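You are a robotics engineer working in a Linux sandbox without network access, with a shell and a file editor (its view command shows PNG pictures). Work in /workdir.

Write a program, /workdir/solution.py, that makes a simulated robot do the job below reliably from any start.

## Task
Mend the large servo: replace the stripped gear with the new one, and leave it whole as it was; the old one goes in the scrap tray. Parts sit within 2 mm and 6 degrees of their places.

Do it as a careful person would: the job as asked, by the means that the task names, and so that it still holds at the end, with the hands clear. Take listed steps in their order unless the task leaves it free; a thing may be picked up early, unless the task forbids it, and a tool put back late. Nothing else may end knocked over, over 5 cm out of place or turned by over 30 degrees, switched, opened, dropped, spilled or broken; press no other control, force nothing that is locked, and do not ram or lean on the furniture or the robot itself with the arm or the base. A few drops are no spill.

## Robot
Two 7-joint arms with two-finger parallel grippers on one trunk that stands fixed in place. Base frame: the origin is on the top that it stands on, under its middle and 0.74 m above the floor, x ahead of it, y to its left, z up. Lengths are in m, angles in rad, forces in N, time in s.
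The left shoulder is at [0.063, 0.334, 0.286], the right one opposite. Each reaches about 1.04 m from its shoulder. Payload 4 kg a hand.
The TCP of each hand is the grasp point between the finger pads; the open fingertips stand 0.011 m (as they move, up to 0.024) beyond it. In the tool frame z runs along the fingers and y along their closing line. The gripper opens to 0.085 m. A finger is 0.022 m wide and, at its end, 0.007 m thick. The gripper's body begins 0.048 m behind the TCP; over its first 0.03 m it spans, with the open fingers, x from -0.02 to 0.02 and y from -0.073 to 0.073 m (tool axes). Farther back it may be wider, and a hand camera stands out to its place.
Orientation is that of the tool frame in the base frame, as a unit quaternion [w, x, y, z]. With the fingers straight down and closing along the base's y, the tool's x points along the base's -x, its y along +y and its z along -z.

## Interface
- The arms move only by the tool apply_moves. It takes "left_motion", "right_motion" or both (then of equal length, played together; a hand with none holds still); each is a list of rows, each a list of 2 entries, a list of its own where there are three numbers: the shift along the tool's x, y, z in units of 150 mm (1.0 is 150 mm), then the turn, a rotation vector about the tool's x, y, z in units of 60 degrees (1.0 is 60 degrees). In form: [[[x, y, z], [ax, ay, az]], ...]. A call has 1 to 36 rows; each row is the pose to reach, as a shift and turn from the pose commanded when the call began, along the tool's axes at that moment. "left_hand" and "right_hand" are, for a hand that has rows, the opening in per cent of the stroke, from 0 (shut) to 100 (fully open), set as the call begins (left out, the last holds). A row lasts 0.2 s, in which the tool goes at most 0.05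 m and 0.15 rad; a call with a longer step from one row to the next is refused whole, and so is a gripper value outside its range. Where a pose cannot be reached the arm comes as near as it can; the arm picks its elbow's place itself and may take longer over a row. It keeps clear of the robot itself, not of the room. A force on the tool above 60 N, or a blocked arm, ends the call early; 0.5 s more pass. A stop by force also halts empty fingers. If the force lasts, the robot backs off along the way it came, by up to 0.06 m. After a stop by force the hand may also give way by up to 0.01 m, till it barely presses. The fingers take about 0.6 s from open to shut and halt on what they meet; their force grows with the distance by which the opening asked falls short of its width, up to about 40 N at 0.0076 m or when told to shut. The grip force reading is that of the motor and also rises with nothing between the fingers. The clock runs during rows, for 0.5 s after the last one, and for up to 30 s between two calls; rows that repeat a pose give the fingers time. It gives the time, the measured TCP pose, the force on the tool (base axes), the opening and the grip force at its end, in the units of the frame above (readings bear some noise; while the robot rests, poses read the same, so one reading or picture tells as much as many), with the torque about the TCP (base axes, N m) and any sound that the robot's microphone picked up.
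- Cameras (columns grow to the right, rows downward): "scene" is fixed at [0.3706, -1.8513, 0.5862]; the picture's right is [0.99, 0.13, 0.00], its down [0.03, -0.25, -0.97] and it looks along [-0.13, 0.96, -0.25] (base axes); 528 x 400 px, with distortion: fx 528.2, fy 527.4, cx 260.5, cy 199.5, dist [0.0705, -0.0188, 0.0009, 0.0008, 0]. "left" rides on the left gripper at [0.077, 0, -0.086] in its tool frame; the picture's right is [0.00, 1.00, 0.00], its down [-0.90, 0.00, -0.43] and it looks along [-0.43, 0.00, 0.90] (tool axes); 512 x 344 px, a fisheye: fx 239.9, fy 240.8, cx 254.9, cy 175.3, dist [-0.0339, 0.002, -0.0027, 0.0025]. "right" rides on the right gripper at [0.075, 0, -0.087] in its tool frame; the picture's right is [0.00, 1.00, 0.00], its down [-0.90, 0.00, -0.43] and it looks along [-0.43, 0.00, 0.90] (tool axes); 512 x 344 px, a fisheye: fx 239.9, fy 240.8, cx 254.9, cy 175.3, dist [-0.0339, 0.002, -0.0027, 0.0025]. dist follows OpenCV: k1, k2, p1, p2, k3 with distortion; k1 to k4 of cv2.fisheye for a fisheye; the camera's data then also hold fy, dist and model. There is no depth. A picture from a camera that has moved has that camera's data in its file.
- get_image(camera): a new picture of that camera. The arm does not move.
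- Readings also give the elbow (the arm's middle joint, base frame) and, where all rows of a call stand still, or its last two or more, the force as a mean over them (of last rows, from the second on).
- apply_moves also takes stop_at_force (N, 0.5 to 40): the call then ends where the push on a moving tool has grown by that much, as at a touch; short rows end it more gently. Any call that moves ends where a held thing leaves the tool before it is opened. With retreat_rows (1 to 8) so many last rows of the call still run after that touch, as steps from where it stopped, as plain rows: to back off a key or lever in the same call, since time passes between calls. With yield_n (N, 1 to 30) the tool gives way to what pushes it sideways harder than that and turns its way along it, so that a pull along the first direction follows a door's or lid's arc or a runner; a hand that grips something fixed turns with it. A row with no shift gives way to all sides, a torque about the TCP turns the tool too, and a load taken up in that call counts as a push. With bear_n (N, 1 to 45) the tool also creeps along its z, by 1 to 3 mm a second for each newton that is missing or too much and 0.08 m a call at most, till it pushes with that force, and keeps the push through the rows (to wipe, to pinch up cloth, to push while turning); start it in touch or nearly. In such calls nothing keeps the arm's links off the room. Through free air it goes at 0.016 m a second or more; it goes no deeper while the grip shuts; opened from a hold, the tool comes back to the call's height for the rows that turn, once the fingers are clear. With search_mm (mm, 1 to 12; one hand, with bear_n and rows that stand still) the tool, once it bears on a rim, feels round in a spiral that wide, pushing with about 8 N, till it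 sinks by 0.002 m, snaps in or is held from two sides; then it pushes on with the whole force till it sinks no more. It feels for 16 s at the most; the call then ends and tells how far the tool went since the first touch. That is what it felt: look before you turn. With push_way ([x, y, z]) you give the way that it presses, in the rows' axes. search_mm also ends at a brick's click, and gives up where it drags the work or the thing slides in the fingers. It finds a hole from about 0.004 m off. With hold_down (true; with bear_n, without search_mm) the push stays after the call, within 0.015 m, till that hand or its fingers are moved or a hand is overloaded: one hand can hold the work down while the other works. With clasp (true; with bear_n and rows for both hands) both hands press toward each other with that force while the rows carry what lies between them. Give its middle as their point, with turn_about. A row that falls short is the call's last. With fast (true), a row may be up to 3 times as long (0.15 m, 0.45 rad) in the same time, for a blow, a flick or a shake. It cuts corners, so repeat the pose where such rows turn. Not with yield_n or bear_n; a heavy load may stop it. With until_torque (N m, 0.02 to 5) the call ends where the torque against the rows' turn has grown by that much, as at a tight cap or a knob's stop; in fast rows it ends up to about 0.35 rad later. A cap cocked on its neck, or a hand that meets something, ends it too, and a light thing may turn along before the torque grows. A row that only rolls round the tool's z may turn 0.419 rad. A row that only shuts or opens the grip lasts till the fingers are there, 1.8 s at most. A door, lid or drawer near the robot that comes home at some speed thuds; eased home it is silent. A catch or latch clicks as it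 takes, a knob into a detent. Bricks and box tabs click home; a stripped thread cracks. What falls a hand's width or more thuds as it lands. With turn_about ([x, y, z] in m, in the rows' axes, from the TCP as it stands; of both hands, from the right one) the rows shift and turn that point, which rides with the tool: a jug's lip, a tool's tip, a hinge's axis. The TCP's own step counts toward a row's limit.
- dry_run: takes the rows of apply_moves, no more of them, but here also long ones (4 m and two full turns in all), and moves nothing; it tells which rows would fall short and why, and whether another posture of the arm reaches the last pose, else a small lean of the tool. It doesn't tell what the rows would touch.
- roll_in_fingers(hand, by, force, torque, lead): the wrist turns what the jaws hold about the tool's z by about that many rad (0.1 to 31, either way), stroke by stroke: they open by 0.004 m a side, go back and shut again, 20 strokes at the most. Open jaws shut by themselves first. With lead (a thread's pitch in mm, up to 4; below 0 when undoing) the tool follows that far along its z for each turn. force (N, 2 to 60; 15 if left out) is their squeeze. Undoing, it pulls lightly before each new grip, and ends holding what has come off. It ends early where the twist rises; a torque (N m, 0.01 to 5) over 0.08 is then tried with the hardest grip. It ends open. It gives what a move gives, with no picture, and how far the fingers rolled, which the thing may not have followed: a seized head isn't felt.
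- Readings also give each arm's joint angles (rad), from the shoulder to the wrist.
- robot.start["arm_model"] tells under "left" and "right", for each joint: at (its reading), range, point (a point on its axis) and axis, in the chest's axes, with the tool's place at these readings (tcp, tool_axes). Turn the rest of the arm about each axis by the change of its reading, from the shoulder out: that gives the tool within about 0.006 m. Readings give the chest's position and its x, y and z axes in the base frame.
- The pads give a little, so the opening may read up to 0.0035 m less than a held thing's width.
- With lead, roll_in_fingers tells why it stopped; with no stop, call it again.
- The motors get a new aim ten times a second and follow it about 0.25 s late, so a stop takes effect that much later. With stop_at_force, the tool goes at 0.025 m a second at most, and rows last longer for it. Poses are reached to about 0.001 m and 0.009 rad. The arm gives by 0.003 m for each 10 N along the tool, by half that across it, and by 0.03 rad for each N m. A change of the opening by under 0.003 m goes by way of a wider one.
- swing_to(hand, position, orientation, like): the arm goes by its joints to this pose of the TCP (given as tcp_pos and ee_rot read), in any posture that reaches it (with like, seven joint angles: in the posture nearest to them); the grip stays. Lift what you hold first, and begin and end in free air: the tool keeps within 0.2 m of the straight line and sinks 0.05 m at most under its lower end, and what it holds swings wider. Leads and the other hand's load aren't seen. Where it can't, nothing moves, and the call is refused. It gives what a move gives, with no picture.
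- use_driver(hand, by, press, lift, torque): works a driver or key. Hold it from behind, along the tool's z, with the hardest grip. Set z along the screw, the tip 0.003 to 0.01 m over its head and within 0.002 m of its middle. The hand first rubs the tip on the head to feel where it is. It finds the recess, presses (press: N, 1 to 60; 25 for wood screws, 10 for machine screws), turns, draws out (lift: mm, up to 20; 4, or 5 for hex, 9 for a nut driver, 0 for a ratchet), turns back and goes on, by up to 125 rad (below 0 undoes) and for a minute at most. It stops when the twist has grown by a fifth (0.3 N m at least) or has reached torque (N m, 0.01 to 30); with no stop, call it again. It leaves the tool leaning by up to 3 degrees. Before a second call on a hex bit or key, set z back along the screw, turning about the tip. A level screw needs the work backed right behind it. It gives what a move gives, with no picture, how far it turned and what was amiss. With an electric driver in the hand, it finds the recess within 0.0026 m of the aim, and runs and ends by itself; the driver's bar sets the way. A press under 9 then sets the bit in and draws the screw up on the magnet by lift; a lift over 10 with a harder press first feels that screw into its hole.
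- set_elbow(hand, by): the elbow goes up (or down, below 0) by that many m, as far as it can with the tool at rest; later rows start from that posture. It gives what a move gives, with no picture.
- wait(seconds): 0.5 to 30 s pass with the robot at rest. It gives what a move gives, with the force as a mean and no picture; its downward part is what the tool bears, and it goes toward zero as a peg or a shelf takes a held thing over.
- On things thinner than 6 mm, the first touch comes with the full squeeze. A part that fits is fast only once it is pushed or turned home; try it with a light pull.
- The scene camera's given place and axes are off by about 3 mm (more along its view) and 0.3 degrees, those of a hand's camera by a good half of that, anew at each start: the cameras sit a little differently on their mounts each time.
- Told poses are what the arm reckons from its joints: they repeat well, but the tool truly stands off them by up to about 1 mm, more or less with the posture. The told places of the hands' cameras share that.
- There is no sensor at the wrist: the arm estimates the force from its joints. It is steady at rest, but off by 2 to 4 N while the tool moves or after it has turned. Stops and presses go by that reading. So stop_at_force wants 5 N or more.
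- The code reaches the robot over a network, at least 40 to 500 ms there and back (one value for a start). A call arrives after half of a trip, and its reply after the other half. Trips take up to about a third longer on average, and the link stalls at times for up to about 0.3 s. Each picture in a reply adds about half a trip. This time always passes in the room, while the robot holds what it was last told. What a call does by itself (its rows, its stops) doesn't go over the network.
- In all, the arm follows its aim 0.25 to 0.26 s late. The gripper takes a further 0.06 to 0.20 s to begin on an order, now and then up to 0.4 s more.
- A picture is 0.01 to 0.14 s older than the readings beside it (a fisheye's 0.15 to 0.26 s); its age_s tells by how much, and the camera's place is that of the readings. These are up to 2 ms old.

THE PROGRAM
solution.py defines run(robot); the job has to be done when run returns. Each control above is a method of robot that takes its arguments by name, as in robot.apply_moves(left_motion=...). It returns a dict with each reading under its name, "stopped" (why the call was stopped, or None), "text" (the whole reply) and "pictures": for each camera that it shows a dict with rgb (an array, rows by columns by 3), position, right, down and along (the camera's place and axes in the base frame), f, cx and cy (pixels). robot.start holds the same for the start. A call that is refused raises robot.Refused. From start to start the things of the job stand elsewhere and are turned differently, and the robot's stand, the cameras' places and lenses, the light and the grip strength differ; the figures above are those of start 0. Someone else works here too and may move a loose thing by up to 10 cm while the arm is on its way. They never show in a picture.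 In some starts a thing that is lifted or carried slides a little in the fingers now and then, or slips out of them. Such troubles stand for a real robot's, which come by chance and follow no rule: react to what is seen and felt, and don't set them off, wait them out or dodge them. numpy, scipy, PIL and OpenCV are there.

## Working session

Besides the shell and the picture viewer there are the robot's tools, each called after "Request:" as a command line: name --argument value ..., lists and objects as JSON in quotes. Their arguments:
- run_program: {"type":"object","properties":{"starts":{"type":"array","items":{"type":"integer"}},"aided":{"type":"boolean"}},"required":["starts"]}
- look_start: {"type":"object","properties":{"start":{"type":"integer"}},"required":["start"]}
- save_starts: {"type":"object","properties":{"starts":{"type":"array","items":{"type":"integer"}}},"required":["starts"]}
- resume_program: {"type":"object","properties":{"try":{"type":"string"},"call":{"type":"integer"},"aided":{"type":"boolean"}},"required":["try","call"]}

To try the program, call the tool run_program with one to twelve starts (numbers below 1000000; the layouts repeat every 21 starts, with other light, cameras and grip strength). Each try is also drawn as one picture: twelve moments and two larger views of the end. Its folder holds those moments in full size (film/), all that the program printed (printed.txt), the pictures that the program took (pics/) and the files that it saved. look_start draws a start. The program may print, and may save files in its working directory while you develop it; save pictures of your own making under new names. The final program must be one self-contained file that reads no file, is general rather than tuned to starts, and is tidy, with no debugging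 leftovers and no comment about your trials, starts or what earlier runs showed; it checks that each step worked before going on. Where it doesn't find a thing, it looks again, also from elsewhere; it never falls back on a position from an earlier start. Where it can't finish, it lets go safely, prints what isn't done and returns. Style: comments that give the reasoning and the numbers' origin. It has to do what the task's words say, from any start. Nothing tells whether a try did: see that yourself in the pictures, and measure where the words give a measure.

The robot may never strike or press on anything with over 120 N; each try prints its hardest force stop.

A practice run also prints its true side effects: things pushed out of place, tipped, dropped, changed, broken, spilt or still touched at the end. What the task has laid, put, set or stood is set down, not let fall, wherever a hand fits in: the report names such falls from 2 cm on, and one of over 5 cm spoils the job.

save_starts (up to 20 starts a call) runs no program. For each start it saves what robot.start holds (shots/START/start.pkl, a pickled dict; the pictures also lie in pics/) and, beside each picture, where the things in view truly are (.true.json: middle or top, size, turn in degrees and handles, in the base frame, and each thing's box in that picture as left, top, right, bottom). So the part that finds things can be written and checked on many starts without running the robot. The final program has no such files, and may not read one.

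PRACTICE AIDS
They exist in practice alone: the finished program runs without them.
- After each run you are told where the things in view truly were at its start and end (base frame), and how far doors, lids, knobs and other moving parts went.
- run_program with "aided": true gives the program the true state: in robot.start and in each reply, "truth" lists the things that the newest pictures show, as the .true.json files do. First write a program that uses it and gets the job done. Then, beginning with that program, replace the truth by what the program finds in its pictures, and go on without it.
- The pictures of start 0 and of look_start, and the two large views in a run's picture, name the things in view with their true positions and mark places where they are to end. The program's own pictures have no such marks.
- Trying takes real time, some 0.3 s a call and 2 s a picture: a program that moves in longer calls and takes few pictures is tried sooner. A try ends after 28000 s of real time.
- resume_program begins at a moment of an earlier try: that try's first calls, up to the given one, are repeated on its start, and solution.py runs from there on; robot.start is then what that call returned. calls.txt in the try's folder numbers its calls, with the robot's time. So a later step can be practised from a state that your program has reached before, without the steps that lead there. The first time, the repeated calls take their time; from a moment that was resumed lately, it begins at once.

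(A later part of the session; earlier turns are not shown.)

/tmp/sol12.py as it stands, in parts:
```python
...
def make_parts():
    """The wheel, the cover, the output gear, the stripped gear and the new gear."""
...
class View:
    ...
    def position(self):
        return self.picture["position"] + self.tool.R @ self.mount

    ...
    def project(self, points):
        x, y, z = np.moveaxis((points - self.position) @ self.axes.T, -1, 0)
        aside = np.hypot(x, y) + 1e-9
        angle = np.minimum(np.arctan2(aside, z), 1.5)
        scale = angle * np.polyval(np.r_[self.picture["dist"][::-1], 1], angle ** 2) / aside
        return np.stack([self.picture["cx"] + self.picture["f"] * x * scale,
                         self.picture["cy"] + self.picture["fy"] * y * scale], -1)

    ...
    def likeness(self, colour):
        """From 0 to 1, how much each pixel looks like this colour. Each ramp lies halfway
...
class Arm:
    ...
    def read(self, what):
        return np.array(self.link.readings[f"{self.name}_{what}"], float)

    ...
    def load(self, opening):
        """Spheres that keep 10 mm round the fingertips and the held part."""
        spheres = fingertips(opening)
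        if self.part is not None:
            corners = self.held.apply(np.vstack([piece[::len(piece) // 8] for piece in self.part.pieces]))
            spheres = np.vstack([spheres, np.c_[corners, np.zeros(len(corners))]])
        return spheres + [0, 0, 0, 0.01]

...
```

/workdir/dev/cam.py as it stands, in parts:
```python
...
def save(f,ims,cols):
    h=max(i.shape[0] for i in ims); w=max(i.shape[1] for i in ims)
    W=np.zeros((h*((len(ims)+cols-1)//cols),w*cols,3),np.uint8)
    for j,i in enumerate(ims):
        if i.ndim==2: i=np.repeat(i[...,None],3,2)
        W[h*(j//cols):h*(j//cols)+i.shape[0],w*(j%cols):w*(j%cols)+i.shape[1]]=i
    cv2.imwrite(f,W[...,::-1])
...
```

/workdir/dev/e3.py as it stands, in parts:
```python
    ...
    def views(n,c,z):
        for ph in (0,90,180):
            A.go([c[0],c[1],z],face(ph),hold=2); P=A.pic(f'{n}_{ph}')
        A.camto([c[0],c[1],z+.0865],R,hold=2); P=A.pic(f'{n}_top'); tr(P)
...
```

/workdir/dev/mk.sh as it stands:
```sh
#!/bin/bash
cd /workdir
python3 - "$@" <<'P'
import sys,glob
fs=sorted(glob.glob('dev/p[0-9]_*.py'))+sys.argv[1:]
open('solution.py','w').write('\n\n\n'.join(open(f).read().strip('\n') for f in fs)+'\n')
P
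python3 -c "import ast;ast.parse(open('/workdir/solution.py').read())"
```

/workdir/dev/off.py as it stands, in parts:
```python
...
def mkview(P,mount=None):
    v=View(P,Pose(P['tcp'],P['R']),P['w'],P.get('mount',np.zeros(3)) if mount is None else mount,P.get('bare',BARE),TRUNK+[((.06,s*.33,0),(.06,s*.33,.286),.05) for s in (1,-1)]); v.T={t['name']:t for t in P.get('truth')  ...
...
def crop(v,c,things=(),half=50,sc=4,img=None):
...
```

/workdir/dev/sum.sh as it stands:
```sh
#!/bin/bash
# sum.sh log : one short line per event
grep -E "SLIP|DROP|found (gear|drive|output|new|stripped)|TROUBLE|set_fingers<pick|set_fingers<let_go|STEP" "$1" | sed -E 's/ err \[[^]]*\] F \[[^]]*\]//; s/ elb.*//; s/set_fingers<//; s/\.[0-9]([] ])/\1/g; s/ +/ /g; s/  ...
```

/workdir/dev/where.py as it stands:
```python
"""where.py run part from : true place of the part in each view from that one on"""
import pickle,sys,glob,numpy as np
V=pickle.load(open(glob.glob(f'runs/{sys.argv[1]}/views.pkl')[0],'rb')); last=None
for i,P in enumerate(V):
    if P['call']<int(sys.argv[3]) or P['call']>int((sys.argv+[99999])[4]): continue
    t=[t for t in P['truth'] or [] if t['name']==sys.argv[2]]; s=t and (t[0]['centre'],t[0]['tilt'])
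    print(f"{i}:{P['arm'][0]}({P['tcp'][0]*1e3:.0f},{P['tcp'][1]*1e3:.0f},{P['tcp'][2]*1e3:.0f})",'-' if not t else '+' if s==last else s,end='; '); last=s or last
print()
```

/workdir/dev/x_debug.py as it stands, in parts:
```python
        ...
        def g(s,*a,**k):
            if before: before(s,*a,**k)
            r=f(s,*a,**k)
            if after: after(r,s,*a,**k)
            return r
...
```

Request:
run_program --starts '[7060,7062,7071,7076]' --aided true

```text
start 7060: the program ran to its end; ended at 922 s after 507 calls; force stops 0; side effects: none; picture: runs/047_start7060/film.png
truly, at the start (base frame, m): new gear middle [0.258, -0.01, 0.008], turned 113.0 degrees; gear cover middle [0.177, 0.03, 0.062], turned -90.0 degrees; drive wheel middle [0.177, 0.014, 0.086], turned -90.0 degrees; scrap top [0.198, -0.187, 0.004], turned -79.0 degrees; position card middle [0.466, -0.435, 0.124], turned -90.0 degrees; leaflet middle [0.499, 0.025, 0.133], turned -90.0 degrees; trackball ball middle [0.327, -0.087, 0.025], turned 179.0 degrees; small dish middle [0.327, -0.087, 0.011], turned -84.0 degrees; scrap tray middle [0.198, -0.187, 0.012], turned -79.0 degrees
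truly, at the end (base frame, m): new gear middle [0.177, 0.033, 0.06], turned 136.0 degrees; gear cover middle [0.177, 0.03, 0.062], turned -90.0 degrees; drive wheel middle [0.177, 0.014, 0.086], turned -90.0 degrees; scrap top [0.198, -0.187, 0.004], turned -79.0 degrees; position card middle [0.466, -0.435, 0.124], turned -90.0 degrees; puzzle piece middle [0.217, 0.615, 0.009], turned -88.0 degrees; puzzle piece middle [0.077, 0.615, 0.009], turned -93.0 degrees; puzzle piece middle [0.217, 0.518, 0.009], turned 179.0 degrees; puzzle piece middle [0.077, 0.518, 0.009], turned -1.0 degrees; puzzle piece middle [0.077, 0.421, 0.009], turned -177.0 degrees; small dish middle [0.227, 0.42, 0.011], turned -90.0 degrees
Trying again: the output gear slipped out of the fingers.
The servo is mended, and the stripped gear lies in the scrap tray.

start 7062: the program ran to its end; ended at 826 s after 497 calls; force stops 0; side effects: none; picture: runs/047_start7062/film.png
truly, at the start (base frame, m): new gear middle [0.095, -0.154, 0.008], turned 88.0 degrees; gear cover middle [0.123, -0.23, 0.062], turned 90.0 degrees; drive wheel middle [0.123, -0.214, 0.086], turned 90.0 degrees; scrap top [0.135, -0.009, 0.004], turned 65.0 degrees; gear holder middle [0.248, -0.42, 0.011], turned 130.0 degrees; puzzle piece middle [0.223, -0.621, 0.009], turned 3.0 degrees; puzzle piece middle [0.223, -0.718, 0.009], turned 179.0 degrees
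truly, at the end (base frame, m): output gear middle [0.123, -0.215, 0.069], turned 97.0 degrees; gear cover middle [0.123, -0.23, 0.062], turned 90.0 degrees; drive wheel middle [0.123, -0.215, 0.086], turned 90.0 degrees; stripped gear middle [0.136, -0.009, 0.012], turned 30.0 degrees; scrap top [0.135, -0.009, 0.004], turned 65.0 degrees; puzzle piece middle [0.223, -0.718, 0.009], turned 179.0 degrees; puzzle piece middle [0.083, -0.718, 0.009], turned -1.0 degrees; puzzle piece middle [0.223, -0.621, 0.009], turned 3.0 degrees; small dish middle [0.073, -0.62, 0.011], turned 90.0 degrees; puzzle piece middle [0.223, -0.815, 0.009], turned 87.0 degrees; puzzle piece middle [0.083, -0.815, 0.009], turned 92.0 degrees; gear holder middle [0.248, -0.42, 0.011], turned 130.0 degrees
The servo is mended, and the stripped gear lies in the scrap tray.

start 7071: the program ran to its end; ended at 839 s after 503 calls; force stops 0; side effects: none; picture: runs/047_start7071/film.png
truly, at the start (base frame, m): new gear middle [0.221, -0.402, 0.008], turned -168.0 degrees; gear cover middle [0.123, -0.23, 0.062], turned 90.0 degrees; drive wheel middle [0.123, -0.214, 0.086], turned 90.0 degrees; scrap top [0.225, -0.061, 0.004], turned 88.0 degrees; puzzle piece middle [0.223, -0.621, 0.009], turned 3.0 degrees; gear holder middle [0.218, -0.289, 0.011], turned 66.0 degrees; scrap tray middle [0.225, -0.061, 0.012], turned 88.0 degrees; puzzle piece middle [0.223, -0.718, 0.009], turned 179.0 degrees
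truly, at the end (base frame, m): gear cover middle [0.123, -0.23, 0.062], turned 90.0 degrees; drive wheel middle [0.123, -0.214, 0.086], turned 91.0 degrees; stripped gear middle [0.226, -0.06, 0.012], turned 60.0 degrees; scrap top [0.225, -0.061, 0.004], turned 88.0 degrees; puzzle piece middle [0.223, -0.718, 0.009], turned 179.0 degrees; puzzle piece middle [0.083, -0.718, 0.009], turned -1.0 degrees; puzzle piece middle [0.223, -0.621, 0.009], turned 3.0 degrees; small dish middle [0.073, -0.62, 0.011], turned 90.0 degrees; puzzle piece middle [0.223, -0.815, 0.009], turned 87.0 degrees; puzzle piece middle [0.083, -0.815, 0.009], turned 92.0 degrees
The servo is mended, and the stripped gear lies in the scrap tray.

start 7076: the program ran to its end; ended at 846 s after 457 calls; force stops 0; side effects: none; picture: runs/047_start7076/film.png
truly, at the start (base frame, m): new gear middle [0.123, -0.041, 0.008], turned 69.0 degrees; gear cover middle [0.177, 0.03, 0.062], turned -90.0 degrees; drive wheel middle [0.177, 0.014, 0.086], turned -90.0 degrees; scrap top [0.061, -0.151, 0.004], turned -97.0 degrees; leaflet middle [0.435, 0.141, 0.133], turned -79.0 degrees; position card middle [0.466, -0.435, 0.124], turned -90.0 degrees; trackball ball middle [0.203, -0.267, 0.025], turned 134.0 degrees; small dish middle [0.203, -0.267, 0.011], turned -129.0 degrees; small dish middle [0.227, 0.42, 0.011], turned -90.0 degrees
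truly, at the end (base frame, m): new gear middle [0.177, 0.033, 0.06], turned 175.0 degrees; gear cover middle [0.28, 0.019, 0.013], turned -90.0 degrees; drive wheel middle [0.26, -0.06, 0.008], turned -120.0 degrees; stripped gear middle [0.061, -0.151, 0.012], turned -120.0 degrees; scrap top [0.061, -0.151, 0.004], turned -97.0 degrees; position card middle [0.466, -0.435, 0.124], turned -90.0 degrees; puzzle piece middle [0.217, 0.615, 0.009], turned -88.0 degrees; puzzle piece middle [0.077, 0.615, 0.009], turned -93.0 degrees; puzzle piece middle [0.217, 0.518, 0.009], turned 179.0 degrees; small dish middle [0.227, 0.42, 0.011], turned -90.0 degrees; trackball ball middle [0.203, -0.267, 0.025], turned 134.0 degrees; small dish middle [0.203, -0.267, 0.011], turned -129.0 degrees
Trying again: the output gear slipped out of the fingers.
Trying again: the output gear slipped out of the fingers.
Not done: fitting the output gear (the output gear is nowhere to be seen).
Not done: fitting the gear cover.
Not done: fitting the drive wheel.
Not done: pressing all home.
Not done: looking the servo over.
Not done: putting the stripped gear in the tray.
```

```bash
cd /workdir && python3 dev/insl.py '047*' output | cut -c5-; python3 dev/insl.py '047*' new | sed -E 's/(\| [TF] [^|]*)\|.*/\1/' | cut -c5-
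```

```text
7060 output [-2.5 0. 0. ] f10.9 s-1.0/2.4w8.6 HOME | T [0.86] 0.052 0 
7060 output [2.5 0. 0. ] f10.1 s-3.0/2.4w8.6 HOME | T [0.91] 0.052 0 
7060 output [-3.5 0. 0. ] f11.0 s-0.7/2.5w8.6 HOME | T [0.86] 0.052 0 
7060 output [3.5 0. 0. ] f11.3 s-0.9/2.3w8.6 HOME | T [0.88] 0.052 0 
7060 output [-5. 0. 0.] f10.9 s-2.4/5.2w8.6 HOME | T [0.87] 0.052 0 
7060 output [5. 0. 0.] f10.6 s-0.5/2.2w8.6 HOME | T [0.85] 0.052 0 
7060 output  f-0.3 HOME | T [0.90] 0.052 0 
7062 output [2.5 0. 0. ] f11.0 s-0.2/3.2w8.4 HOME | T [0.87] 0.052 0 
7062 output [-2.5 0. 0. ] f11.1 s-0.2/2.7w8.4 HOME | T [0.85] 0.052 0 
7062 output [3.5 0. 0. ] f11.0 s-0.2/4.0w8.4 HOME | T [0.90] 0.052 0 
7062 output [-3.5 0. 0. ] f11.0 s-0.7/5.4w8.4 HOME | T [0.88] 0.052 0 
7062 output [5. 0. 0.] f10.9 s-1.1/5.7w8.4 HOME | T [0.86] 0.052 0 
7062 output [-5. 0. 0.] f10.8 s-1.2/4.5w8.0 HOME | T [0.90] 0.052 0 
7062 output  f0.1 HOME | T [0.90] 0.052 0 
7071 output [2.5 0. 0. ] f11.0 s-0.1/3.0w8.5 HOME | T [0.91] 0.052 0 
7071 output [-2.5 0. 0. ] f10.9 s-1.0/3.4w8.5 HOME | T [0.89] 0.052 0 
7071 output [3.5 0. 0. ] f10.8 s-0.6/4.0w8.5 HOME | T [0.91] 0.052 0 
7071 output [-3.5 0. 0. ] f10.8 s-0.3/3.1w8.5 HOME | T [0.88] 0.052 0 
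7071 output [5. 0. 0.] f10.7 s-0.1/4.6w8.5 HOME | T [0.92] 0.052 0 
7071 output [-5. 0. 0.] f11.1 s-0.1/3.8w7.9 HOME | T [0.87] 0.052 0 
7071 output  f-0.1 HOME | T [0.92] 0.052 0 
7076 output [-2.5 0. 0. ] f11.1 s0.3/2.5w8.6 HOME | T [0.88] 0.052 0 

7060 new ge [-4. 0. 0.] f16.1 s15.2/4.9w10.5 f14.7 s-0.7/4.0w10.5 HOME | T [0.87] 0.052 0 
7060 new ge [6. 0. 0.] f16.0 s8.3/3.1w10.5 f9.6 s-1.6/5.3w10.1 HOME | T [0.85] 0.052 0 
7060 new ge [-6. 0. 0.] f15.3 s-1.1/6.8w10.5 HOME | T [0.85] 0.052 0 
7060 new ge  f15.9 s-0.3/1.0w10.5 HOME | T [0.86] 0.052 0 
7062 new ge [4. 0. 0.] f14.3 s-2.6/5.7w10.4 HOME | T [0.79] 0.052 0 
7062 new ge [-6. 0. 0.] f16.9 s0.8/4.6w10.0 HOME | T [0.77] 0.052 0 
7062 new ge [6. 0. 0.] f14.9 s-1.8/7.0w10.0 HOME | T [0.75] 0.052 0 
7062 new ge  f0.2 HOME | T [0.76] 0.052 0 
7071 new ge [-4. 0. 0.] f16.4 s0.3/3.4w10.1 HOME | T [0.69] 0.052 0 
7071 new ge [6. 0. 0.] f14.7 s-1.6/6.2w10.1 HOME | T [0.73] 0.052 0 
7071 new ge [-6. 0. 0.] f16.9 s0.8/5.3w10.1 HOME | T [0.72] 0.052 0 
7071 new ge  f-0.3 HOME | T [0.73] 0.052 0 
7076 new ge [4. 0. 0.] f16.3 s0.3/2.4w10.5 HOME | T [0.83] 0.052 0 
7076 new ge [-6. 0. 0.] f15.8 s0.2/7.2w10.5 HOME | T [0.83] 0.052 0 
7076 new ge [6. 0. 0.] f15.6 s-0.1/4.6w10.5 HOME | T [0.86] 0.052 0 
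7076 new ge  f16.0 s-0.1/1.4w10.1 HOME | T [0.85] 0.052 0 
```

```bash
cd /workdir && bash dev/mk.sh
grep in_tray runs/047_start7060/log.txt; bash dev/sum.sh runs/047_start7076/log.txt | tail -14; n=$(grep "slipped" runs/047_start7076/log.txt | tail -1 | sed -E 's/^\[([0-9]+).*/\1/'); python3 dev/where.py 047_start7076 'output gear' $n $((n+45)); grep -B3 "slipped" runs/047_start7076/log.txt | cut -c1-110
```

```text
[110 204s]   in_tray True TRUE [0.198, -0.186, 0.012] z [0.004, 0.02] yaw -131.0 tilt 0
[504 913s]   in_tray True TRUE [0.198, -0.186, 0.012] z [0.004, 0.02] yaw -131.0 tilt 0
[219 424s] STEP mount output gear new gear cpu 17
[228 435s] r pick<p 3 [220 139 42] yaw 120 tilt 179 w 8.6
[229 438s] DROP slide output gear [-2 0. 0. ]
[235 452s] r let_go<mount 3 [175 14 94] yaw 120 tilt 178 w 19.1
[239 456s] STEP lay_ready output gear cpu 18
[245 465s] r pick<p 3 [176 14 94] yaw 120 tilt 179 w 8.6
[248 472s] TROUBLE the output gear slipped out of the fingers
[265 495s] found output gear [203. 104 0. ] yaw -89 tilt 0 TRUE [0.203, 0.104, 0.017] z [0.0, 0.034] yaw -106 tilt 0
[265 495s] STEP mount output gear new gear cpu 23
[275 513s] r pick<p 3 [202 104. 42] yaw 59 tilt 179 w 8.6
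[276 516s] DROP slide output gear [2 0. 0. ]
[277 518s] TROUBLE the output gear slipped out of the fingers
[451 826s] TROUBLE the output gear is nowhere to be seen
[451 826s] STEP clear_away cpu 46
41:r(176,14,144) ([0.03, -0.03, 0.009], 113); 42:r(177,15,144) -; 43:r(177,14,144) +; 44:r(177,14,155) +; 45:r(208,-306,137) -; 46:r(251,-307,93) -; 47:r(251,-307,93) +; 48:r(176,14,155) +; 49:r(177,14,156) -; 50:r(177,14,155) +; 
[244 463s]     r feel<pick<p 6 [176.6  14.6  94.3] yaw 120.1 tilt 179.9 err [-0.1 -0.  -0.2] F [-0.7 -1.   0.1
[245 465s]     r set_fingers<pick<p 3 [176.7  14.5  94.5] yaw 120.1 tilt 179.9 err [-0.  -0.1  0. ] F [-0.6 -1
[246 468s]     r slide<back_off<pick 10 [176.8  14.8 144.3] yaw 120.1 tilt 179.9 err [ 0.1  0.2 -0.2] F [-0.5 
[248 472s] TROUBLE the output gear slipped out of the fingers | ['stopped in row 10 (right hand): the held thi
--
[275 513s]     r set_fingers<pick<p 3 [202.7 104.   42.6] yaw 59.9 tilt 179.9 err [-0.  -0.4  0.1] F [ 0.9 -1.
[276 516s]     r slide<back_off<pick 11 [202.5 104.4  93.1] yaw 59.9 tilt 179.9 err [-0.5  0.   0.6] F [ 2.7 -
[276 516s] DROP slide output gear [2.5 0.  0. ]
[277 518s] TROUBLE the output gear slipped out of the fingers | ['heard: thud']
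```

```bash
cd /workdir && cat > /tmp/v.py <<'EOF'
exec(open('/workdir/dev/off.py').read())
rows=[]
for run,i0,p in (('047_start7076',41,(.03,-.03,.012)),('046_start7054',51,(.036,.008,.012))):
    V=load(f'runs/{run}/views.pkl'); c=[]
    for i in range(i0,len(V)):
        v=mkview(V[i]); px=v.project(np.array(p)); 
        if 60<px[0]<452 and 30<px[1]<260:
            y=v.likeness('yellow')[int(px[1])-25:int(px[1])+25,int(px[0])-25:int(px[0])+25].sum(); c.append((-y+np.linalg.norm(v.position-p),i,v))
    c.sort(key=lambda e:e[0]); print([(round(-a),i,v.position.round(2)) for a,i,v in c[:4]])
    o=make_parts()[2]
    ims=[]
    for a,i,v in c[:4]:
        im=crop(v,p,half=50,sc=3); cv2.circle(im,(150,150),2,(255,0,255),-1); ims.append(im)
    rows.append(np.hstack(ims))
from PIL import Image; Image.fromarray(np.vstack(rows)).save('/tmp/g.png')
EOF
python3 /tmp/v.py
```

```text
[(38, 48, array([ 0.21, -0.05,  0.24])), (35, 61, array([ 0.15, -0.03,  0.24])), (23, 41, array([0.25, 0.01, 0.23])), (22, 66, array([ 0.07, -0.03,  0.24]))]
[(59, 59, array([0.31, 0.04, 0.16])), (36, 53, array([0.29, 0.07, 0.21])), (24, 63, array([0.21, 0.  , 0.29])), (21, 87, array([ 0.3 , -0.09,  0.18]))]
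```

View /tmp/g.png

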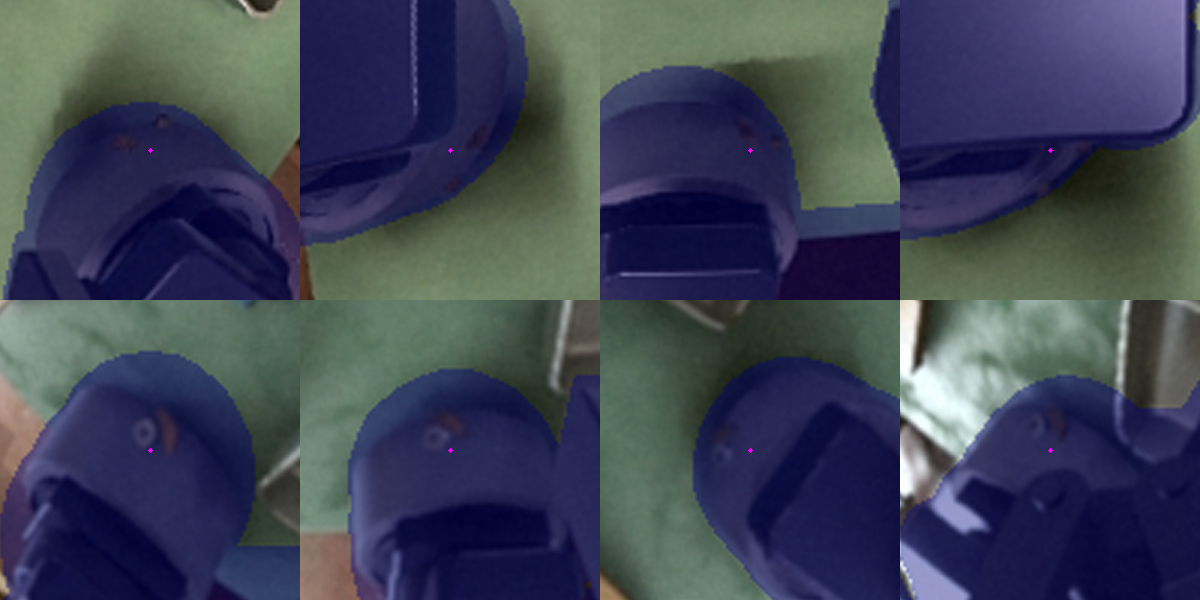

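```bash
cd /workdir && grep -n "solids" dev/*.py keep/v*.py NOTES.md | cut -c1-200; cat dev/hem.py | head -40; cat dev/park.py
```

```text
dev/p2_parts.py:32:        self.solids = pieces             # what a hand has to keep out of
dev/p2_parts.py:105:    tray.solids = [box(0.1, 0.08, 0, TRAY_FLOOR - 0.002)]
dev/p2_parts.py:107:        tray.solids += [box(0.006, 0.08, 0, 0.024) + [side * 0.047, 0, 0],
keep/v10.py:159:        self.solids = pieces             # what a hand has to keep out of
keep/v10.py:232:    tray.solids = [box(0.1, 0.08, 0, TRAY_FLOOR - 0.002)]
keep/v10.py:234:        tray.solids += [box(0.006, 0.08, 0, 0.024) + [side * 0.047, 0, 0],
keep/v11.py:159:        self.solids = pieces             # what a hand has to keep out of
keep/v11.py:232:    tray.solids = [box(0.1, 0.08, 0, TRAY_FLOOR - 0.002)]
keep/v11.py:234:        tray.solids += [box(0.006, 0.08, 0, 0.024) + [side * 0.047, 0, 0],
keep/v4.py:144:        self.solids = pieces             # what a hand has to keep out of
keep/v4.py:215:    tray.solids = [box(0.1, 0.08, 0, TRAY_FLOOR - 0.002)]
keep/v4.py:217:        tray.solids += [box(0.006, 0.08, 0, 0.024) + [side * 0.047, 0, 0],
keep/v5.py:156:        self.solids = pieces             # what a hand has to keep out of
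keep/v5.py:227:    tray.solids = [box(0.1, 0.08, 0, TRAY_FLOOR - 0.002)]
keep/v5.py:229:        tray.solids += [box(0.006, 0.08, 0, 0.024) + [side * 0.047, 0, 0],
keep/v6.py:156:        self.solids = pieces             # what a hand has to keep out of
keep/v6.py:227:    tray.solids = [box(0.1, 0.08, 0, TRAY_FLOOR - 0.002)]
keep/v6.py:229:        tray.solids += [box(0.006, 0.08, 0, 0.024) + [side * 0.047, 0, 0],
keep/v7.py:157:        self.solids = pieces             # what a hand has to keep out of
keep/v7.py:228:    tray.solids = [box(0.1, 0.08, 0, TRAY_FLOOR - 0.002)]
keep/v7.py:230:        tray.solids += [box(0.006, 0.08, 0, 0.024) + [side * 0.047, 0, 0],
keep/v8.py:157:        self.solids = pieces             # what a hand has to keep out of
keep/v8.py:228:    tray.solids = [box(0.1, 0.08, 0, TRAY_FLOOR - 0.002)]
keep/v8.py:230:        tray.solids += [box(0.006, 0.08, 0, 0.024) + [side * 0.047, 0, 0],
keep/v9.py:157:        self.solids = pieces             # what a hand has to keep out of
keep/v9.py:230:    tray.solids = [box(0.1, 0.08, 0, TRAY_FLOOR - 0.002)]
keep/v9.py:232:        tray.solids += [box(0.006, 0.08, 0, 0.024) + [side * 0.047, 0, 0],
"""hem.py run... : the choice of the grasp on a gear that lies against the holder, from the run's own pictures"""
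import json,sys
exec(open('/workdir/dev/off.py').read())
from PIL import Image
class R:
    start=load('/workdir/shots/13/start.pkl'); Refused=Exception
HOLD=Pose([.035,.175,0],turn_z(np.radians(-121)))
def views_of(run,upto):
    if os.path.exists(run+'/views.pkl'): return [mkview(P) for P in load(run+'/views.pkl')[:18]]
    out=[]
    for f in sorted(glob.glob(run+'/pics/*.png'))[3:upto]:
        P=json.load(open(f[:-3]+'json')); P={k:np.array(v) if isinstance(v,list) else v for k,v in P.items()}; P['rgb']=np.array(Image.open(f).convert('RGB'))
        A=np.array([P['right'],P['down'],P['along']]).T@unit(np.array([[0,1,0],[-.902,0,-.4314],[-.4314,0,.902]]))
        P.update(R=A,tcp=P['position']-A@CAMERA_IN_TOOL,w=.085); out.append(mkview(P,M))
    return out
def overlap(tool,opening,grip):
    pts=np.array([(x,s*y,finger_reach(opening)-b) for x in np.linspace(-.011,.011,9) for y in np.linspace(grip/2,opening/2+.007,12) for s in(1,-1) for b in(0,.003,.006)])
    q=HOLD.inverse().apply(tool.apply(pts)); return np.min([.065-abs(q[:,0]),.03-abs(q[:,1]),.012-q[:,2]],0).max()*1000
for run in sys.argv[1:]:
    run,_,upto=run.partition(':'); M=np.zeros(3)
    J=Job(R); J.arms.reverse(); B=J.bench
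    B.pillars=[0*UP]+[a.foot[0] for a in J.arms]
    for a in J.arms:
        B.no_wall_between(a.foot[0]+cylinder(.28,0,0)); B.no_wall_between(a.stations(0).p+cylinder(.24,0,0))
    V=views_of(run,int(upto or 0))
    J.servo.pose=Pose([.177,.03,0],turn_z(-np.pi/2))
    if upto:
        near=[v for v in V[:12] if np.linalg.norm(v.tool.p-J.servo.pose.p-.065*UP)<.14]
        J.servo.pose=fit(near,[(p,p.seat) for p in J.parts[:2]],J.servo.pose,ON_A_LEVEL,mount=M)
    for v in V: B.carve(v)
    for a in J.arms: a.choose_home()
    J.new.pose=Pose([.0445,.107,0]); J.scout.views=V[-12:]
    o=J.offer_to_mount(J.new); T=J.new.pose*o.grasps
    print(run,len(V),M*1000,'feasible',np.isfinite(o.efforts).sum())
    for i in np.argsort(o.efforts)[:int(os.environ.get('N',6))]:
        print('   yaw %4.0f lean %3.0f effort %.1f overlap %.1f mm'%(np.degrees(T[i].yaw),np.degrees(np.arcsin(T[i].R[2,0])),o.efforts[i],overlap(T[i],o.opening,.01)))
    if os.environ.get('MAP'):
        r,c=cells_under(J.new.pose.p); print((B.carved[r-7:r+8,c-7:c+8]*100).round().astype(int))
    if os.environ.get('PROF'):
        RES=globals().setdefault('RES',{})
"""park.py run view part : rebuild the job's state at a view and show what take + park would choose"""
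import sys; A=sys.argv[1:]; sys.argv=['x','x']
exec(open('/workdir/dev/tight.py').read())
def state(run,at):
    V=load(f'/workdir/runs/{run}/views.pkl'); n=int(run.split('start')[1])
    J=job(load(f'/workdir/shots/{n%21}/start.pkl')); B=J.bench; B.pillars=[0*UP]+[a.foot[0] for a in J.arms]
    for a in J.arms:
        B.no_wall_between(a.foot[0]+cylinder(.28,0,0)); a.home=a.stations(30)
    for P in V[:at+1]:
        v=View(P,Pose(P['tcp'],P['R']),P['w'],P['mount'],B.bare_points(),TRUNK+[a.foot for a in J.arms]); J.scout.bare=J.scout.bare[-2:]+[B.carve(v)]
    for t in B.things:
        t.pose=Pose(*V[at]['poses'][t.name]) if t.name in V[at]['poses'] else None; t.seated=t.pose is not None and t.pose.p[2]>.04
    if V[at]['arm']=='right': J.arms.reverse()
    J.main.pose=Pose(V[at]['tcp'],V[at]['R'])
    return J
def grab(J,part):
    J.bench.ignored=[part]; print([J.leans_to_land(a,part) for a in J.arms])
    o=min([o for a in J.arms for o in J.offers_to_move(a,part)],key=lambda o:o.efforts.min()+8*J.arms.index(o.arm)); arm=o.arm; i=np.argmin(o.efforts+2*arm.distance(o.hovers))
    arm.part,arm.held=part,o.grasps[i].inverse(); J.link.readings[arm.name+'_grip_width']=o.width; part.lose(); print('held axis',arm.held.axis,'w',o.width,arm.name); return arm
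if A:
    J=state(A[0],int(A[1])); part=getattr(J,A[2]); arm=grab(J,part)
    if A[3:]: J.scout.bare=[J.bench.carved==0]
    spots,costs=J.parking_spots(part,arm,J.main); tools,eff=J.landings(arm,spots,costs); k=len(eff)//len(spots)
    for j in np.flatnonzero(np.isfinite(costs)):
        i=j*k+np.argmin(eff[j*k:j*k+k]); print((spots[j][:2]*1e3).round(),'cost %.1f eff %.1f tilt left %.0f'%(costs[j],eff[i],np.degrees((tools[i]*arm.held).tilt)))
    h=J.bench.heights(); im=np.dstack([np.minimum(h,.3)/.3*200+55*(h>0),120*np.any(J.scout.bare,0)+40*(J.bench.carved==0),0*h]).astype(np.uint8)
    for t in J.bench.known(): im[footprint(t.pose.apply(t.corners))]=(90,90,255)
    im[cells_under(spots)]=255
    save('/tmp/v.png',[cv2.resize(im[20:150,55:330][::-1,::-1],None,fx=2.5,fy=2.5,interpolation=0)],1)
```

```bash
cd /workdir && grep -n "solids\|\.pieces" dev/p*.py && grep -n "def sees_seated" -A45 dev/p6*.py && grep -n "def against_deck" -A40 dev/p3*.py && grep -n "def headroom" -A40 dev/p4*.py
```

```text
dev/p2_parts.py:29:        self.name, self.colour, self.pieces = name, colour, pieces
dev/p2_parts.py:32:        self.solids = pieces             # what a hand has to keep out of
dev/p2_parts.py:105:    tray.solids = [box(0.1, 0.08, 0, TRAY_FLOOR - 0.002)]
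dev/p2_parts.py:107:        tray.solids += [box(0.006, 0.08, 0, 0.024) + [side * 0.047, 0, 0],
dev/p3_vision.py:93:            for corners in map(thing.pose.apply, thing.pieces):
dev/p3_vision.py:133:        for piece in thing.pieces:
dev/p3_vision.py:212:        inside, hub = self.silhouette(thing.pieces, pose), self.silhouette(thing.hubs, pose)
dev/p4_bench.py:104:            for piece in thing.pieces:       # each by the box round it; its place is good to 2 mm
dev/p5_motion.py:170:            corners = self.held.apply(np.vstack([piece[::len(piece) // 8] for piece in self.part.pieces]))
275:    def sees_seated(self, part, servo):
276-        """Whether the part shows in its seat. In doubt it is looked at from up to three sides."""
277-        views = []
278-        while len(views) < 3 and (view := self.look_at(self.arms[0], part.place, views)):
279-            views.append(view.against_deck(servo))
280-            if agreement(views, part, part.pose) > 0.6:
281-                return True
282-        return False
283-
284-    def sees_gear_in(self, tray):
285-        """A grey gear has the colour of the steel, but its teeth stand out from the smooth floor."""
286-        views = self.unhidden(self.look_round(tray.pose.p + 0.04 * UP, 2), tray, 0.012)
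287-        if not views or agreement(views, tray, tray.pose) < 0.6:
288-            tray.lose()
289-            raise Trouble(f"the {tray.name} is no longer where it was")
290-        floor = tray.pose.apply(0.001 * np.dstack(np.meshgrid(np.arange(-36, 37), np.arange(-26, 27), 8)))
291-        for view in views:
292-            pixels = view.project(floor)
293-            shade = np.log(sample(view.bright, pixels) + 0.1)
294-            # Spots and corners curve both ways, a streak of light only one way.
295-            xx, yy, xy = (ndimage.gaussian_filter(shade, 1.5, order, mode="nearest")
296-                          for order in ((2, 0), (0, 2), (1, 1)))
297-            spots = np.sqrt(np.abs(xx * yy - xy ** 2)) * ndimage.minimum_filter(sample(view.seen, pixels), 11)
298-            if ndimage.gaussian_filter(spots, 4).max() > 0.0135:     # empty: up to 0.010; with a gear: from 0.018
299-                return True
300-        return False
99:    def against_deck(self, servo):
100-        """This view, with only white counting as plain: that is 2.5 times as bright as the servo's grey deck."""
101-        view = copy.copy(self)
102-        edges = np.array(list(itertools.product(np.linspace(-0.027, 0.027, 10), (-0.012, 0.012), [DECK])))
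103-        deck = np.percentile(sample(self.bright, self.project(servo.pose.apply(edges))), 40) + 0.01
104-        view._likeness = {"plain": self.likeness("plain") * ramp(self.bright / deck, 1.15, 1.5)}
105-        return view
106-
107-    def likeness(self, colour):
108-        """From 0 to 1, how much each pixel looks like this colour. Each ramp lies halfway
109-        between the readings of that material and of the ones it has to be told from."""
110-        if colour not in self._likeness:
111-            rg, gb = self.red_green, self.green_blue
112-            green, warm = (gb - rg) / 2, rg + gb
113-            if colour == "bench":
114-                like = ramp(green, 0.08, 0.15) * ramp(np.abs(warm), 0.4, 0.3) * ramp(self.bright, 0.1, 0.2)
115-            elif colour == "steel":
116-                like = ramp(green, 0.16, 0.06) * ramp(warm, 0.55, 0.3) * ramp(warm, -0.45, -0.22)
117-            elif colour == "plain":     # the white and the grey plastic; deep shade makes them brownish
118-                like = (ramp(green, 0.17, 0.09) * ramp(warm - 0.15 * ramp(self.bright, 0.5, 0.3), 0.55, 0.35)
119-                        * ramp(warm, -0.25, -0.08) * ramp(self.bright, 0.08, 0.2))
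120-            elif colour == "red":
121-                like = ramp(rg, 0.2, 0.6) * ramp(gb - 0.5 * rg, 0.25, 0.0)
122-            elif colour == "blue":
123-                like = ramp(warm, -0.25, -0.45) * ramp(gb, 0.0, -0.15)
124-            else:   # the yellow plastic and the brass differ only in brightness
125-                like = ramp(gb, 0.35, 0.8) * ramp(rg - 0.5 * gb, 0.15, -0.05) * ramp(rg, -0.1, 0.05)
126-            self._likeness[colour] = like.astype(np.float32)
127-        return self._likeness[colour]
128-
129-    def outline(self, thing, pose):
130-        """Points on the thing (base frame) that lie on its silhouette, about 2 pixels apart,
131-        their pixels, and the silhouette's outward normals there."""
132-        hulls = []
133-        for piece in thing.pieces:
134-            corners = pose.apply(piece)
135-            pixels = self.project(corners)
136-            order = cv2.convexHull(pixels.astype(np.float32), returnPoints=False)[:, 0]
137-            hulls.append((corners[order], pixels[order]))
138-        points, onward = [], []
139-        for corners, pixels in hulls:
96:    def headroom(self, centres, radii):
97-        """How far spheres (..., k, 3) with these k radii are clear of the bench and of all that is on it."""
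98-        rows, columns = cells_under(centres)
99-        under = [self.heights(radius)[rows[..., k], columns[..., k]] for k, radius in enumerate(radii)]
100-        gaps = centres[..., 2] - np.stack(under, -1)
101-        for thing in self.known(but=self.ignored):
102-            near = np.linalg.norm(centres - thing.place, axis=-1) < thing.radius + radii + 0.04
103-            local = thing.pose.inverse().apply(centres[near])
104-            for piece in thing.pieces:       # each by the box round it; its place is good to 2 mm
105-                outside = local - np.clip(local, piece.min(0), piece.max(0))
106-                gaps[near] = np.minimum(gaps[near], np.linalg.norm(outside, axis=1) - 0.002)
107-        return gaps - radii
```

```bash
cd /workdir && cat dev/p2*.py; cat dev/ed.py; cat dev/mk.sh
```

```text
# ======================================================================
# The things of the job (sizes measured in the hand cameras' pictures)
# ======================================================================

def cylinder(diameter, bottom, top, x=0.0):
    angles = np.arange(24) * np.pi / 12
    rim = diameter / 2 * np.c_[np.cos(angles), np.sin(angles)] + [x, 0]
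    return np.vstack([np.c_[rim, np.full(24, z)] for z in (bottom, top)])


def box(length, width, bottom, top):
    return np.array(list(itertools.product((-length / 2, length / 2), (-width / 2, width / 2), (bottom, top))))


def rounded(length, width, radius, z):
    corners = box(length - 2 * radius, width - 2 * radius, 0, 0)[::2]
    return np.vstack([corner + cylinder(2 * radius, z, z)[:24:2] for corner in corners])


class Thing:
    """Convex pieces of one colour, in a frame at the middle of its foot.

    hubs: pieces that can't be told by their colour.
    holes: those that show as dark dots, each as (x, z, diameter, +1 if it faces up or -1).
    ring: a ring of small holes in its top, as (count, radius, z).
    """

    def __init__(self, name, colour, pieces, hubs=(), holes=(), ring=None):
        self.name, self.colour, self.pieces = name, colour, pieces
        self.hubs, self._holes, self.ring = hubs, holes, ring
        self.corners = np.vstack([*pieces, *hubs])
        self.solids = pieces             # what a hand has to keep out of
        self.radius = np.hypot(*self.corners[:, :2].T).max()
        self.half_width = self.corners[:, 1].max()
        self.round = self.radius < 1.05 * self.half_width
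        widest = max(pieces, key=lambda piece: piece[:, 1].max())
        self.middle = widest[:, 2].mean() * UP
        self.pose = None                 # None while it is held, or it isn't known where it lies
        self.last_pose = None
        self.seated = False              # on the servo

    def lose(self):
        self.pose, self.last_pose, self.seated = None, self.pose, False

    @property
    def holes(self):
        """On the servo a pin or the shaft fills them."""
        return () if self.seated else self._holes

    @property
    def place(self):
        return self.pose.apply(self.middle)


class Part(Thing):
    """A part of the servo.

    seat: its foot in the servo's frame.   grip: the width at which it is held upright.
    tips: the height on it that the fingertips stay above.
    engages: how far above its seat it meets the pin or shaft that guides it.
    snaps: it has to be pressed home.
    """

    def __init__(self, name, colour, pieces, seat, grip, tips, engages, snaps=False, **shape):
        super().__init__(name, colour, pieces, **shape)
        self.seat, self.grip, self.tips, self.engages = Pose(seat), grip, tips, engages
        self.snaps = snaps
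        self.misses = 0                  # attempts to take it since it was last held


# The servo's frame lies on the bench under the cover's middle, with x toward the wheel.
OUTPUT_X, MIDDLE_X, DECK = 0.016, -0.003, 0.052
TRAY_FLOOR = 0.004


def make_parts():
    """The wheel, the cover, the output gear, the stripped gear and the new gear."""
    middle_gear = dict(pieces=[cylinder(0.0245, 0, 0.006), cylinder(0.0105, 0.006, 0.016)],
                       holes=[(0, 0.016, 0.004, 1), (0, 0, 0.004, -1)],
                       seat=(MIDDLE_X, 0, DECK), grip=0.01, tips=0.008, engages=0.016)
    return (Part("drive wheel", "yellow", [cylinder(0.015, 0, 0.0075), cylinder(0.028, 0.0075, 0.0155)],
                 holes=[(0, 0, 0.0075, -1)], ring=(12, 0.0096, 0.0155),
                 seat=(OUTPUT_X, 0, 0.078), grip=0.028, tips=0.005, engages=0.008, snaps=True),
            Part("gear cover", "red", [box(0.068, 0.036, 0, 0.0235), cylinder(0.015, 0.0235, 0.026, OUTPUT_X)],
                 holes=[(OUTPUT_X, 0.026, 0.009, 1), (OUTPUT_X, 0.021, 0.009, -1)],
                 seat=(0, 0, 0.049), grip=0.036, tips=0.007, engages=0.017, snaps=True),
            Part("output gear", "yellow", [cylinder(0.0243, 0.0065, 0.0125), cylinder(0.008, 0.0125, 0.026),
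                                           cylinder(0.0062, 0.026, 0.0335)],
                 hubs=[cylinder(0.011, 0, 0.0065)], seat=(OUTPUT_X, 0, DECK), grip=0.008, tips=0.0185, engages=0.012),
            Part("stripped gear", "plain", **middle_gear),
            Part("new gear", "plain", **middle_gear))


def make_servo():
    """What stays when it is stripped down: lugs, base plate, clamps, tabs, case, pins, pinion and screws."""
    return Thing("servo", "blue",
                 [box(0.16, 0.023, 0, 0.006), box(0.12, 0.08, 0, 0.006), box(0.06, 0.052, 0, 0.024),
                  box(0.088, 0.028, 0.032, 0.037), box(0.068, 0.036, 0, DECK), box(0.046, 0.006, DECK, 0.068),
                  cylinder(0.012, DECK, 0.06, -0.0205), *(cylinder(0.01, 0.006, 0.009, x) for x in (-0.07, 0.07))])


def make_tray():
    tray = Thing("scrap tray", "steel",
                 [np.vstack([rounded(0.092, 0.072, 0.01, 0.0), rounded(0.1, 0.08, 0.01, 0.024)])])
    tray.solids = [box(0.1, 0.08, 0, TRAY_FLOOR - 0.002)]
    for side in (-1, 1):
        tray.solids += [box(0.006, 0.08, 0, 0.024) + [side * 0.047, 0, 0],
                        box(0.1, 0.006, 0, 0.024) + [0, side * 0.037, 0]]
    return tray
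import glob
def sub(n,a,b):
    f=glob.glob(f'/workdir/dev/{n}*.py')[0]; s=open(f).read(); assert s.count(a)==1,(f,s.count(a),a); open(f,'w').write(s.replace(a,b))
def between(n,a,z,b):
    f=glob.glob(f'/workdir/dev/{n}*.py')[0]; s=open(f).read(); i=s.index(a); j=s.index(z,i) if z else len(s); open(f,'w').write(s[:i]+b+s[j:])
#!/bin/bash
cd /workdir
python3 - "$@" <<'P'
import sys,glob
fs=sorted(glob.glob('dev/p[0-9]_*.py'))+sys.argv[1:]
open('solution.py','w').write('\n\n\n'.join(open(f).read().strip('\n') for f in fs)+'\n')
P
python3 -c "import ast;ast.parse(open('/workdir/solution.py').read())"
```

```bash
cd /workdir && cat dev/p4*.py
```

```text
# ======================================================================
# The map of the bench
# ======================================================================

CELL = 0.005
GRID = np.dstack(np.meshgrid(np.arange(-0.3, 0.8, CELL), np.arange(-1.0, 1.0, CELL), 0.0, indexing="ij"))
TALLEST = 0.27                       # the leaflet on its stand
LEVELS = (0.0, 0.01, 0.02, 0.035, 0.05, 0.07, 0.09, 0.12, 0.16, 0.21)
WALL = 9.0


def cells_under(points):
    """Their rows and their columns."""
    cells = np.round((points[..., :2] - GRID[0, 0, :2]) / CELL)
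    return tuple(np.moveaxis(np.clip(cells, 0, np.array(GRID.shape[:2]) - 1).astype(np.int32), -1, 0))


def footprint(points, margin=0.0):
    """The cells under the convex hull of these points."""
    hull = cv2.convexHull(np.stack(cells_under(points)[::-1], 1))
    under = cv2.fillConvexPoly(np.zeros(GRID.shape[:2], np.uint8), hull, 1)
    return cv2.dilate(under, disc(margin / CELL)) > 0


def around(values, outer, inner=0.0):
    """For each cell, the mean of the values between these distances from it."""
    kernel = disc(outer / CELL).astype(np.float32)
    if inner:
        hole = disc(inner / CELL)
        kernel -= np.pad(hole, (len(kernel) - len(hole)) // 2)
    return cv2.filter2D(values.astype(np.float32), -1, kernel / kernel.sum())


def large_patches(mask, least):
    """1 on those patches of the mask that have more than so many cells."""
    _, labels, stats, _ = cv2.connectedComponentsWithStats(mask, connectivity=4)
    return (mask * (stats[:, cv2.CC_STAT_AREA] > least)[labels]).astype(np.float32)


class Bench:
    """How high things may stand on each cell. What hasn't been seen counts as taken."""

    def __init__(self, things):
        self.things = things
        self.pillars = []                # where the robot stands; the arms keep clear of that by its model
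        self.ignored = []                # what is no obstacle just now, such as the part being taken
        self.carved = np.full(GRID.shape[:2], TALLEST, np.float32)
        self.indoors = np.zeros(GRID.shape[:2], bool)
        self._state, self._heights = None, {}

    def no_wall_between(self, points):
        self.indoors = footprint(np.vstack([GRID[self.indoors], points]))
        self.indoors[[0, -1]] = self.indoors[:, [0, -1]] = False     # the map's rim stands for all beyond it

    def bare_points(self):
        """Points of the bare top. Before any picture: the strip that the robot itself stands on."""
        bare = self.carved == 0
        if not bare.any():
            bare = footprint(box(0.3, 0.6, 0, 0) + [0.15, 0, 0])
        return GRID[::3, ::3][bare[::3, ::3]]

    def carve(self, view):
        """The air is free wherever the bench's top is seen through it. Gives the cells seen bare."""
        top = cv2.erode((view.likeness("bench") * view.seen > 0.5).astype(np.uint8), disc(1.5))
        top = large_patches(top, 2500)   # small green ones are print, such as the squares of a chess diagram
        for level in LEVELS[::-1]:
            free = sample(top, view.project(GRID + level * UP)) > 0.99
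            self.carved = np.where(free, np.minimum(self.carved, np.float32(level)), self.carved)
        if free.any():
            self.no_wall_between(GRID[free])
        return free

    def known(self, but=()):
        return [thing for thing in self.things if thing.pose is not None and thing not in but]

    def heights(self, radius=0.0):
        """The greatest height of anything unknown within this radius of each cell."""
        state = [self.carved, self.indoors] + [thing.pose for thing in self.things]
        if self._state is None or any(now is not then for now, then in zip(state, self._state)):
            heights = self.carved.copy()
            # Carving leaves a skirt round a thing, so what has a model is taken out of the map.
            for thing in self.known():
                heights[footprint(thing.pose.apply(thing.corners), 0.025)] = 0
            for pillar in self.pillars:
                heights[footprint(pillar + cylinder(0.16, 0, 0))] = 0
            # The bench shows from the side under a leaning board such as the leaflet, and that carves
            # off the board's upper corners. So what is broad and tall is taken to be 4 cm broader.
            cores = cv2.erode(((heights > 0.2) & self.indoors).astype(np.uint8), disc(0.015 / CELL))
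            heights = np.maximum(heights, TALLEST * cv2.dilate(large_patches(cores, 400), disc(0.055 / CELL)))
            self._state, self._heights = state, {0: np.where(self.indoors, heights, np.float32(WALL))}
        cells = int(np.ceil(radius / CELL))
        if cells not in self._heights:
            self._heights[cells] = cv2.dilate(self._heights[0], disc(cells))
        return self._heights[cells]

    def headroom(self, centres, radii):
        """How far spheres (..., k, 3) with these k radii are clear of the bench and of all that is on it."""
        rows, columns = cells_under(centres)
        under = [self.heights(radius)[rows[..., k], columns[..., k]] for k, radius in enumerate(radii)]
        gaps = centres[..., 2] - np.stack(under, -1)
        for thing in self.known(but=self.ignored):
            near = np.linalg.norm(centres - thing.place, axis=-1) < thing.radius + radii + 0.04
            local = thing.pose.inverse().apply(centres[near])
            for piece in thing.pieces:       # each by the box round it; its place is good to 2 mm
                outside = local - np.clip(local, piece.min(0), piece.max(0))
                gaps[near] = np.minimum(gaps[near], np.linalg.norm(outside, axis=1) - 0.002)
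        return gaps - radii
```

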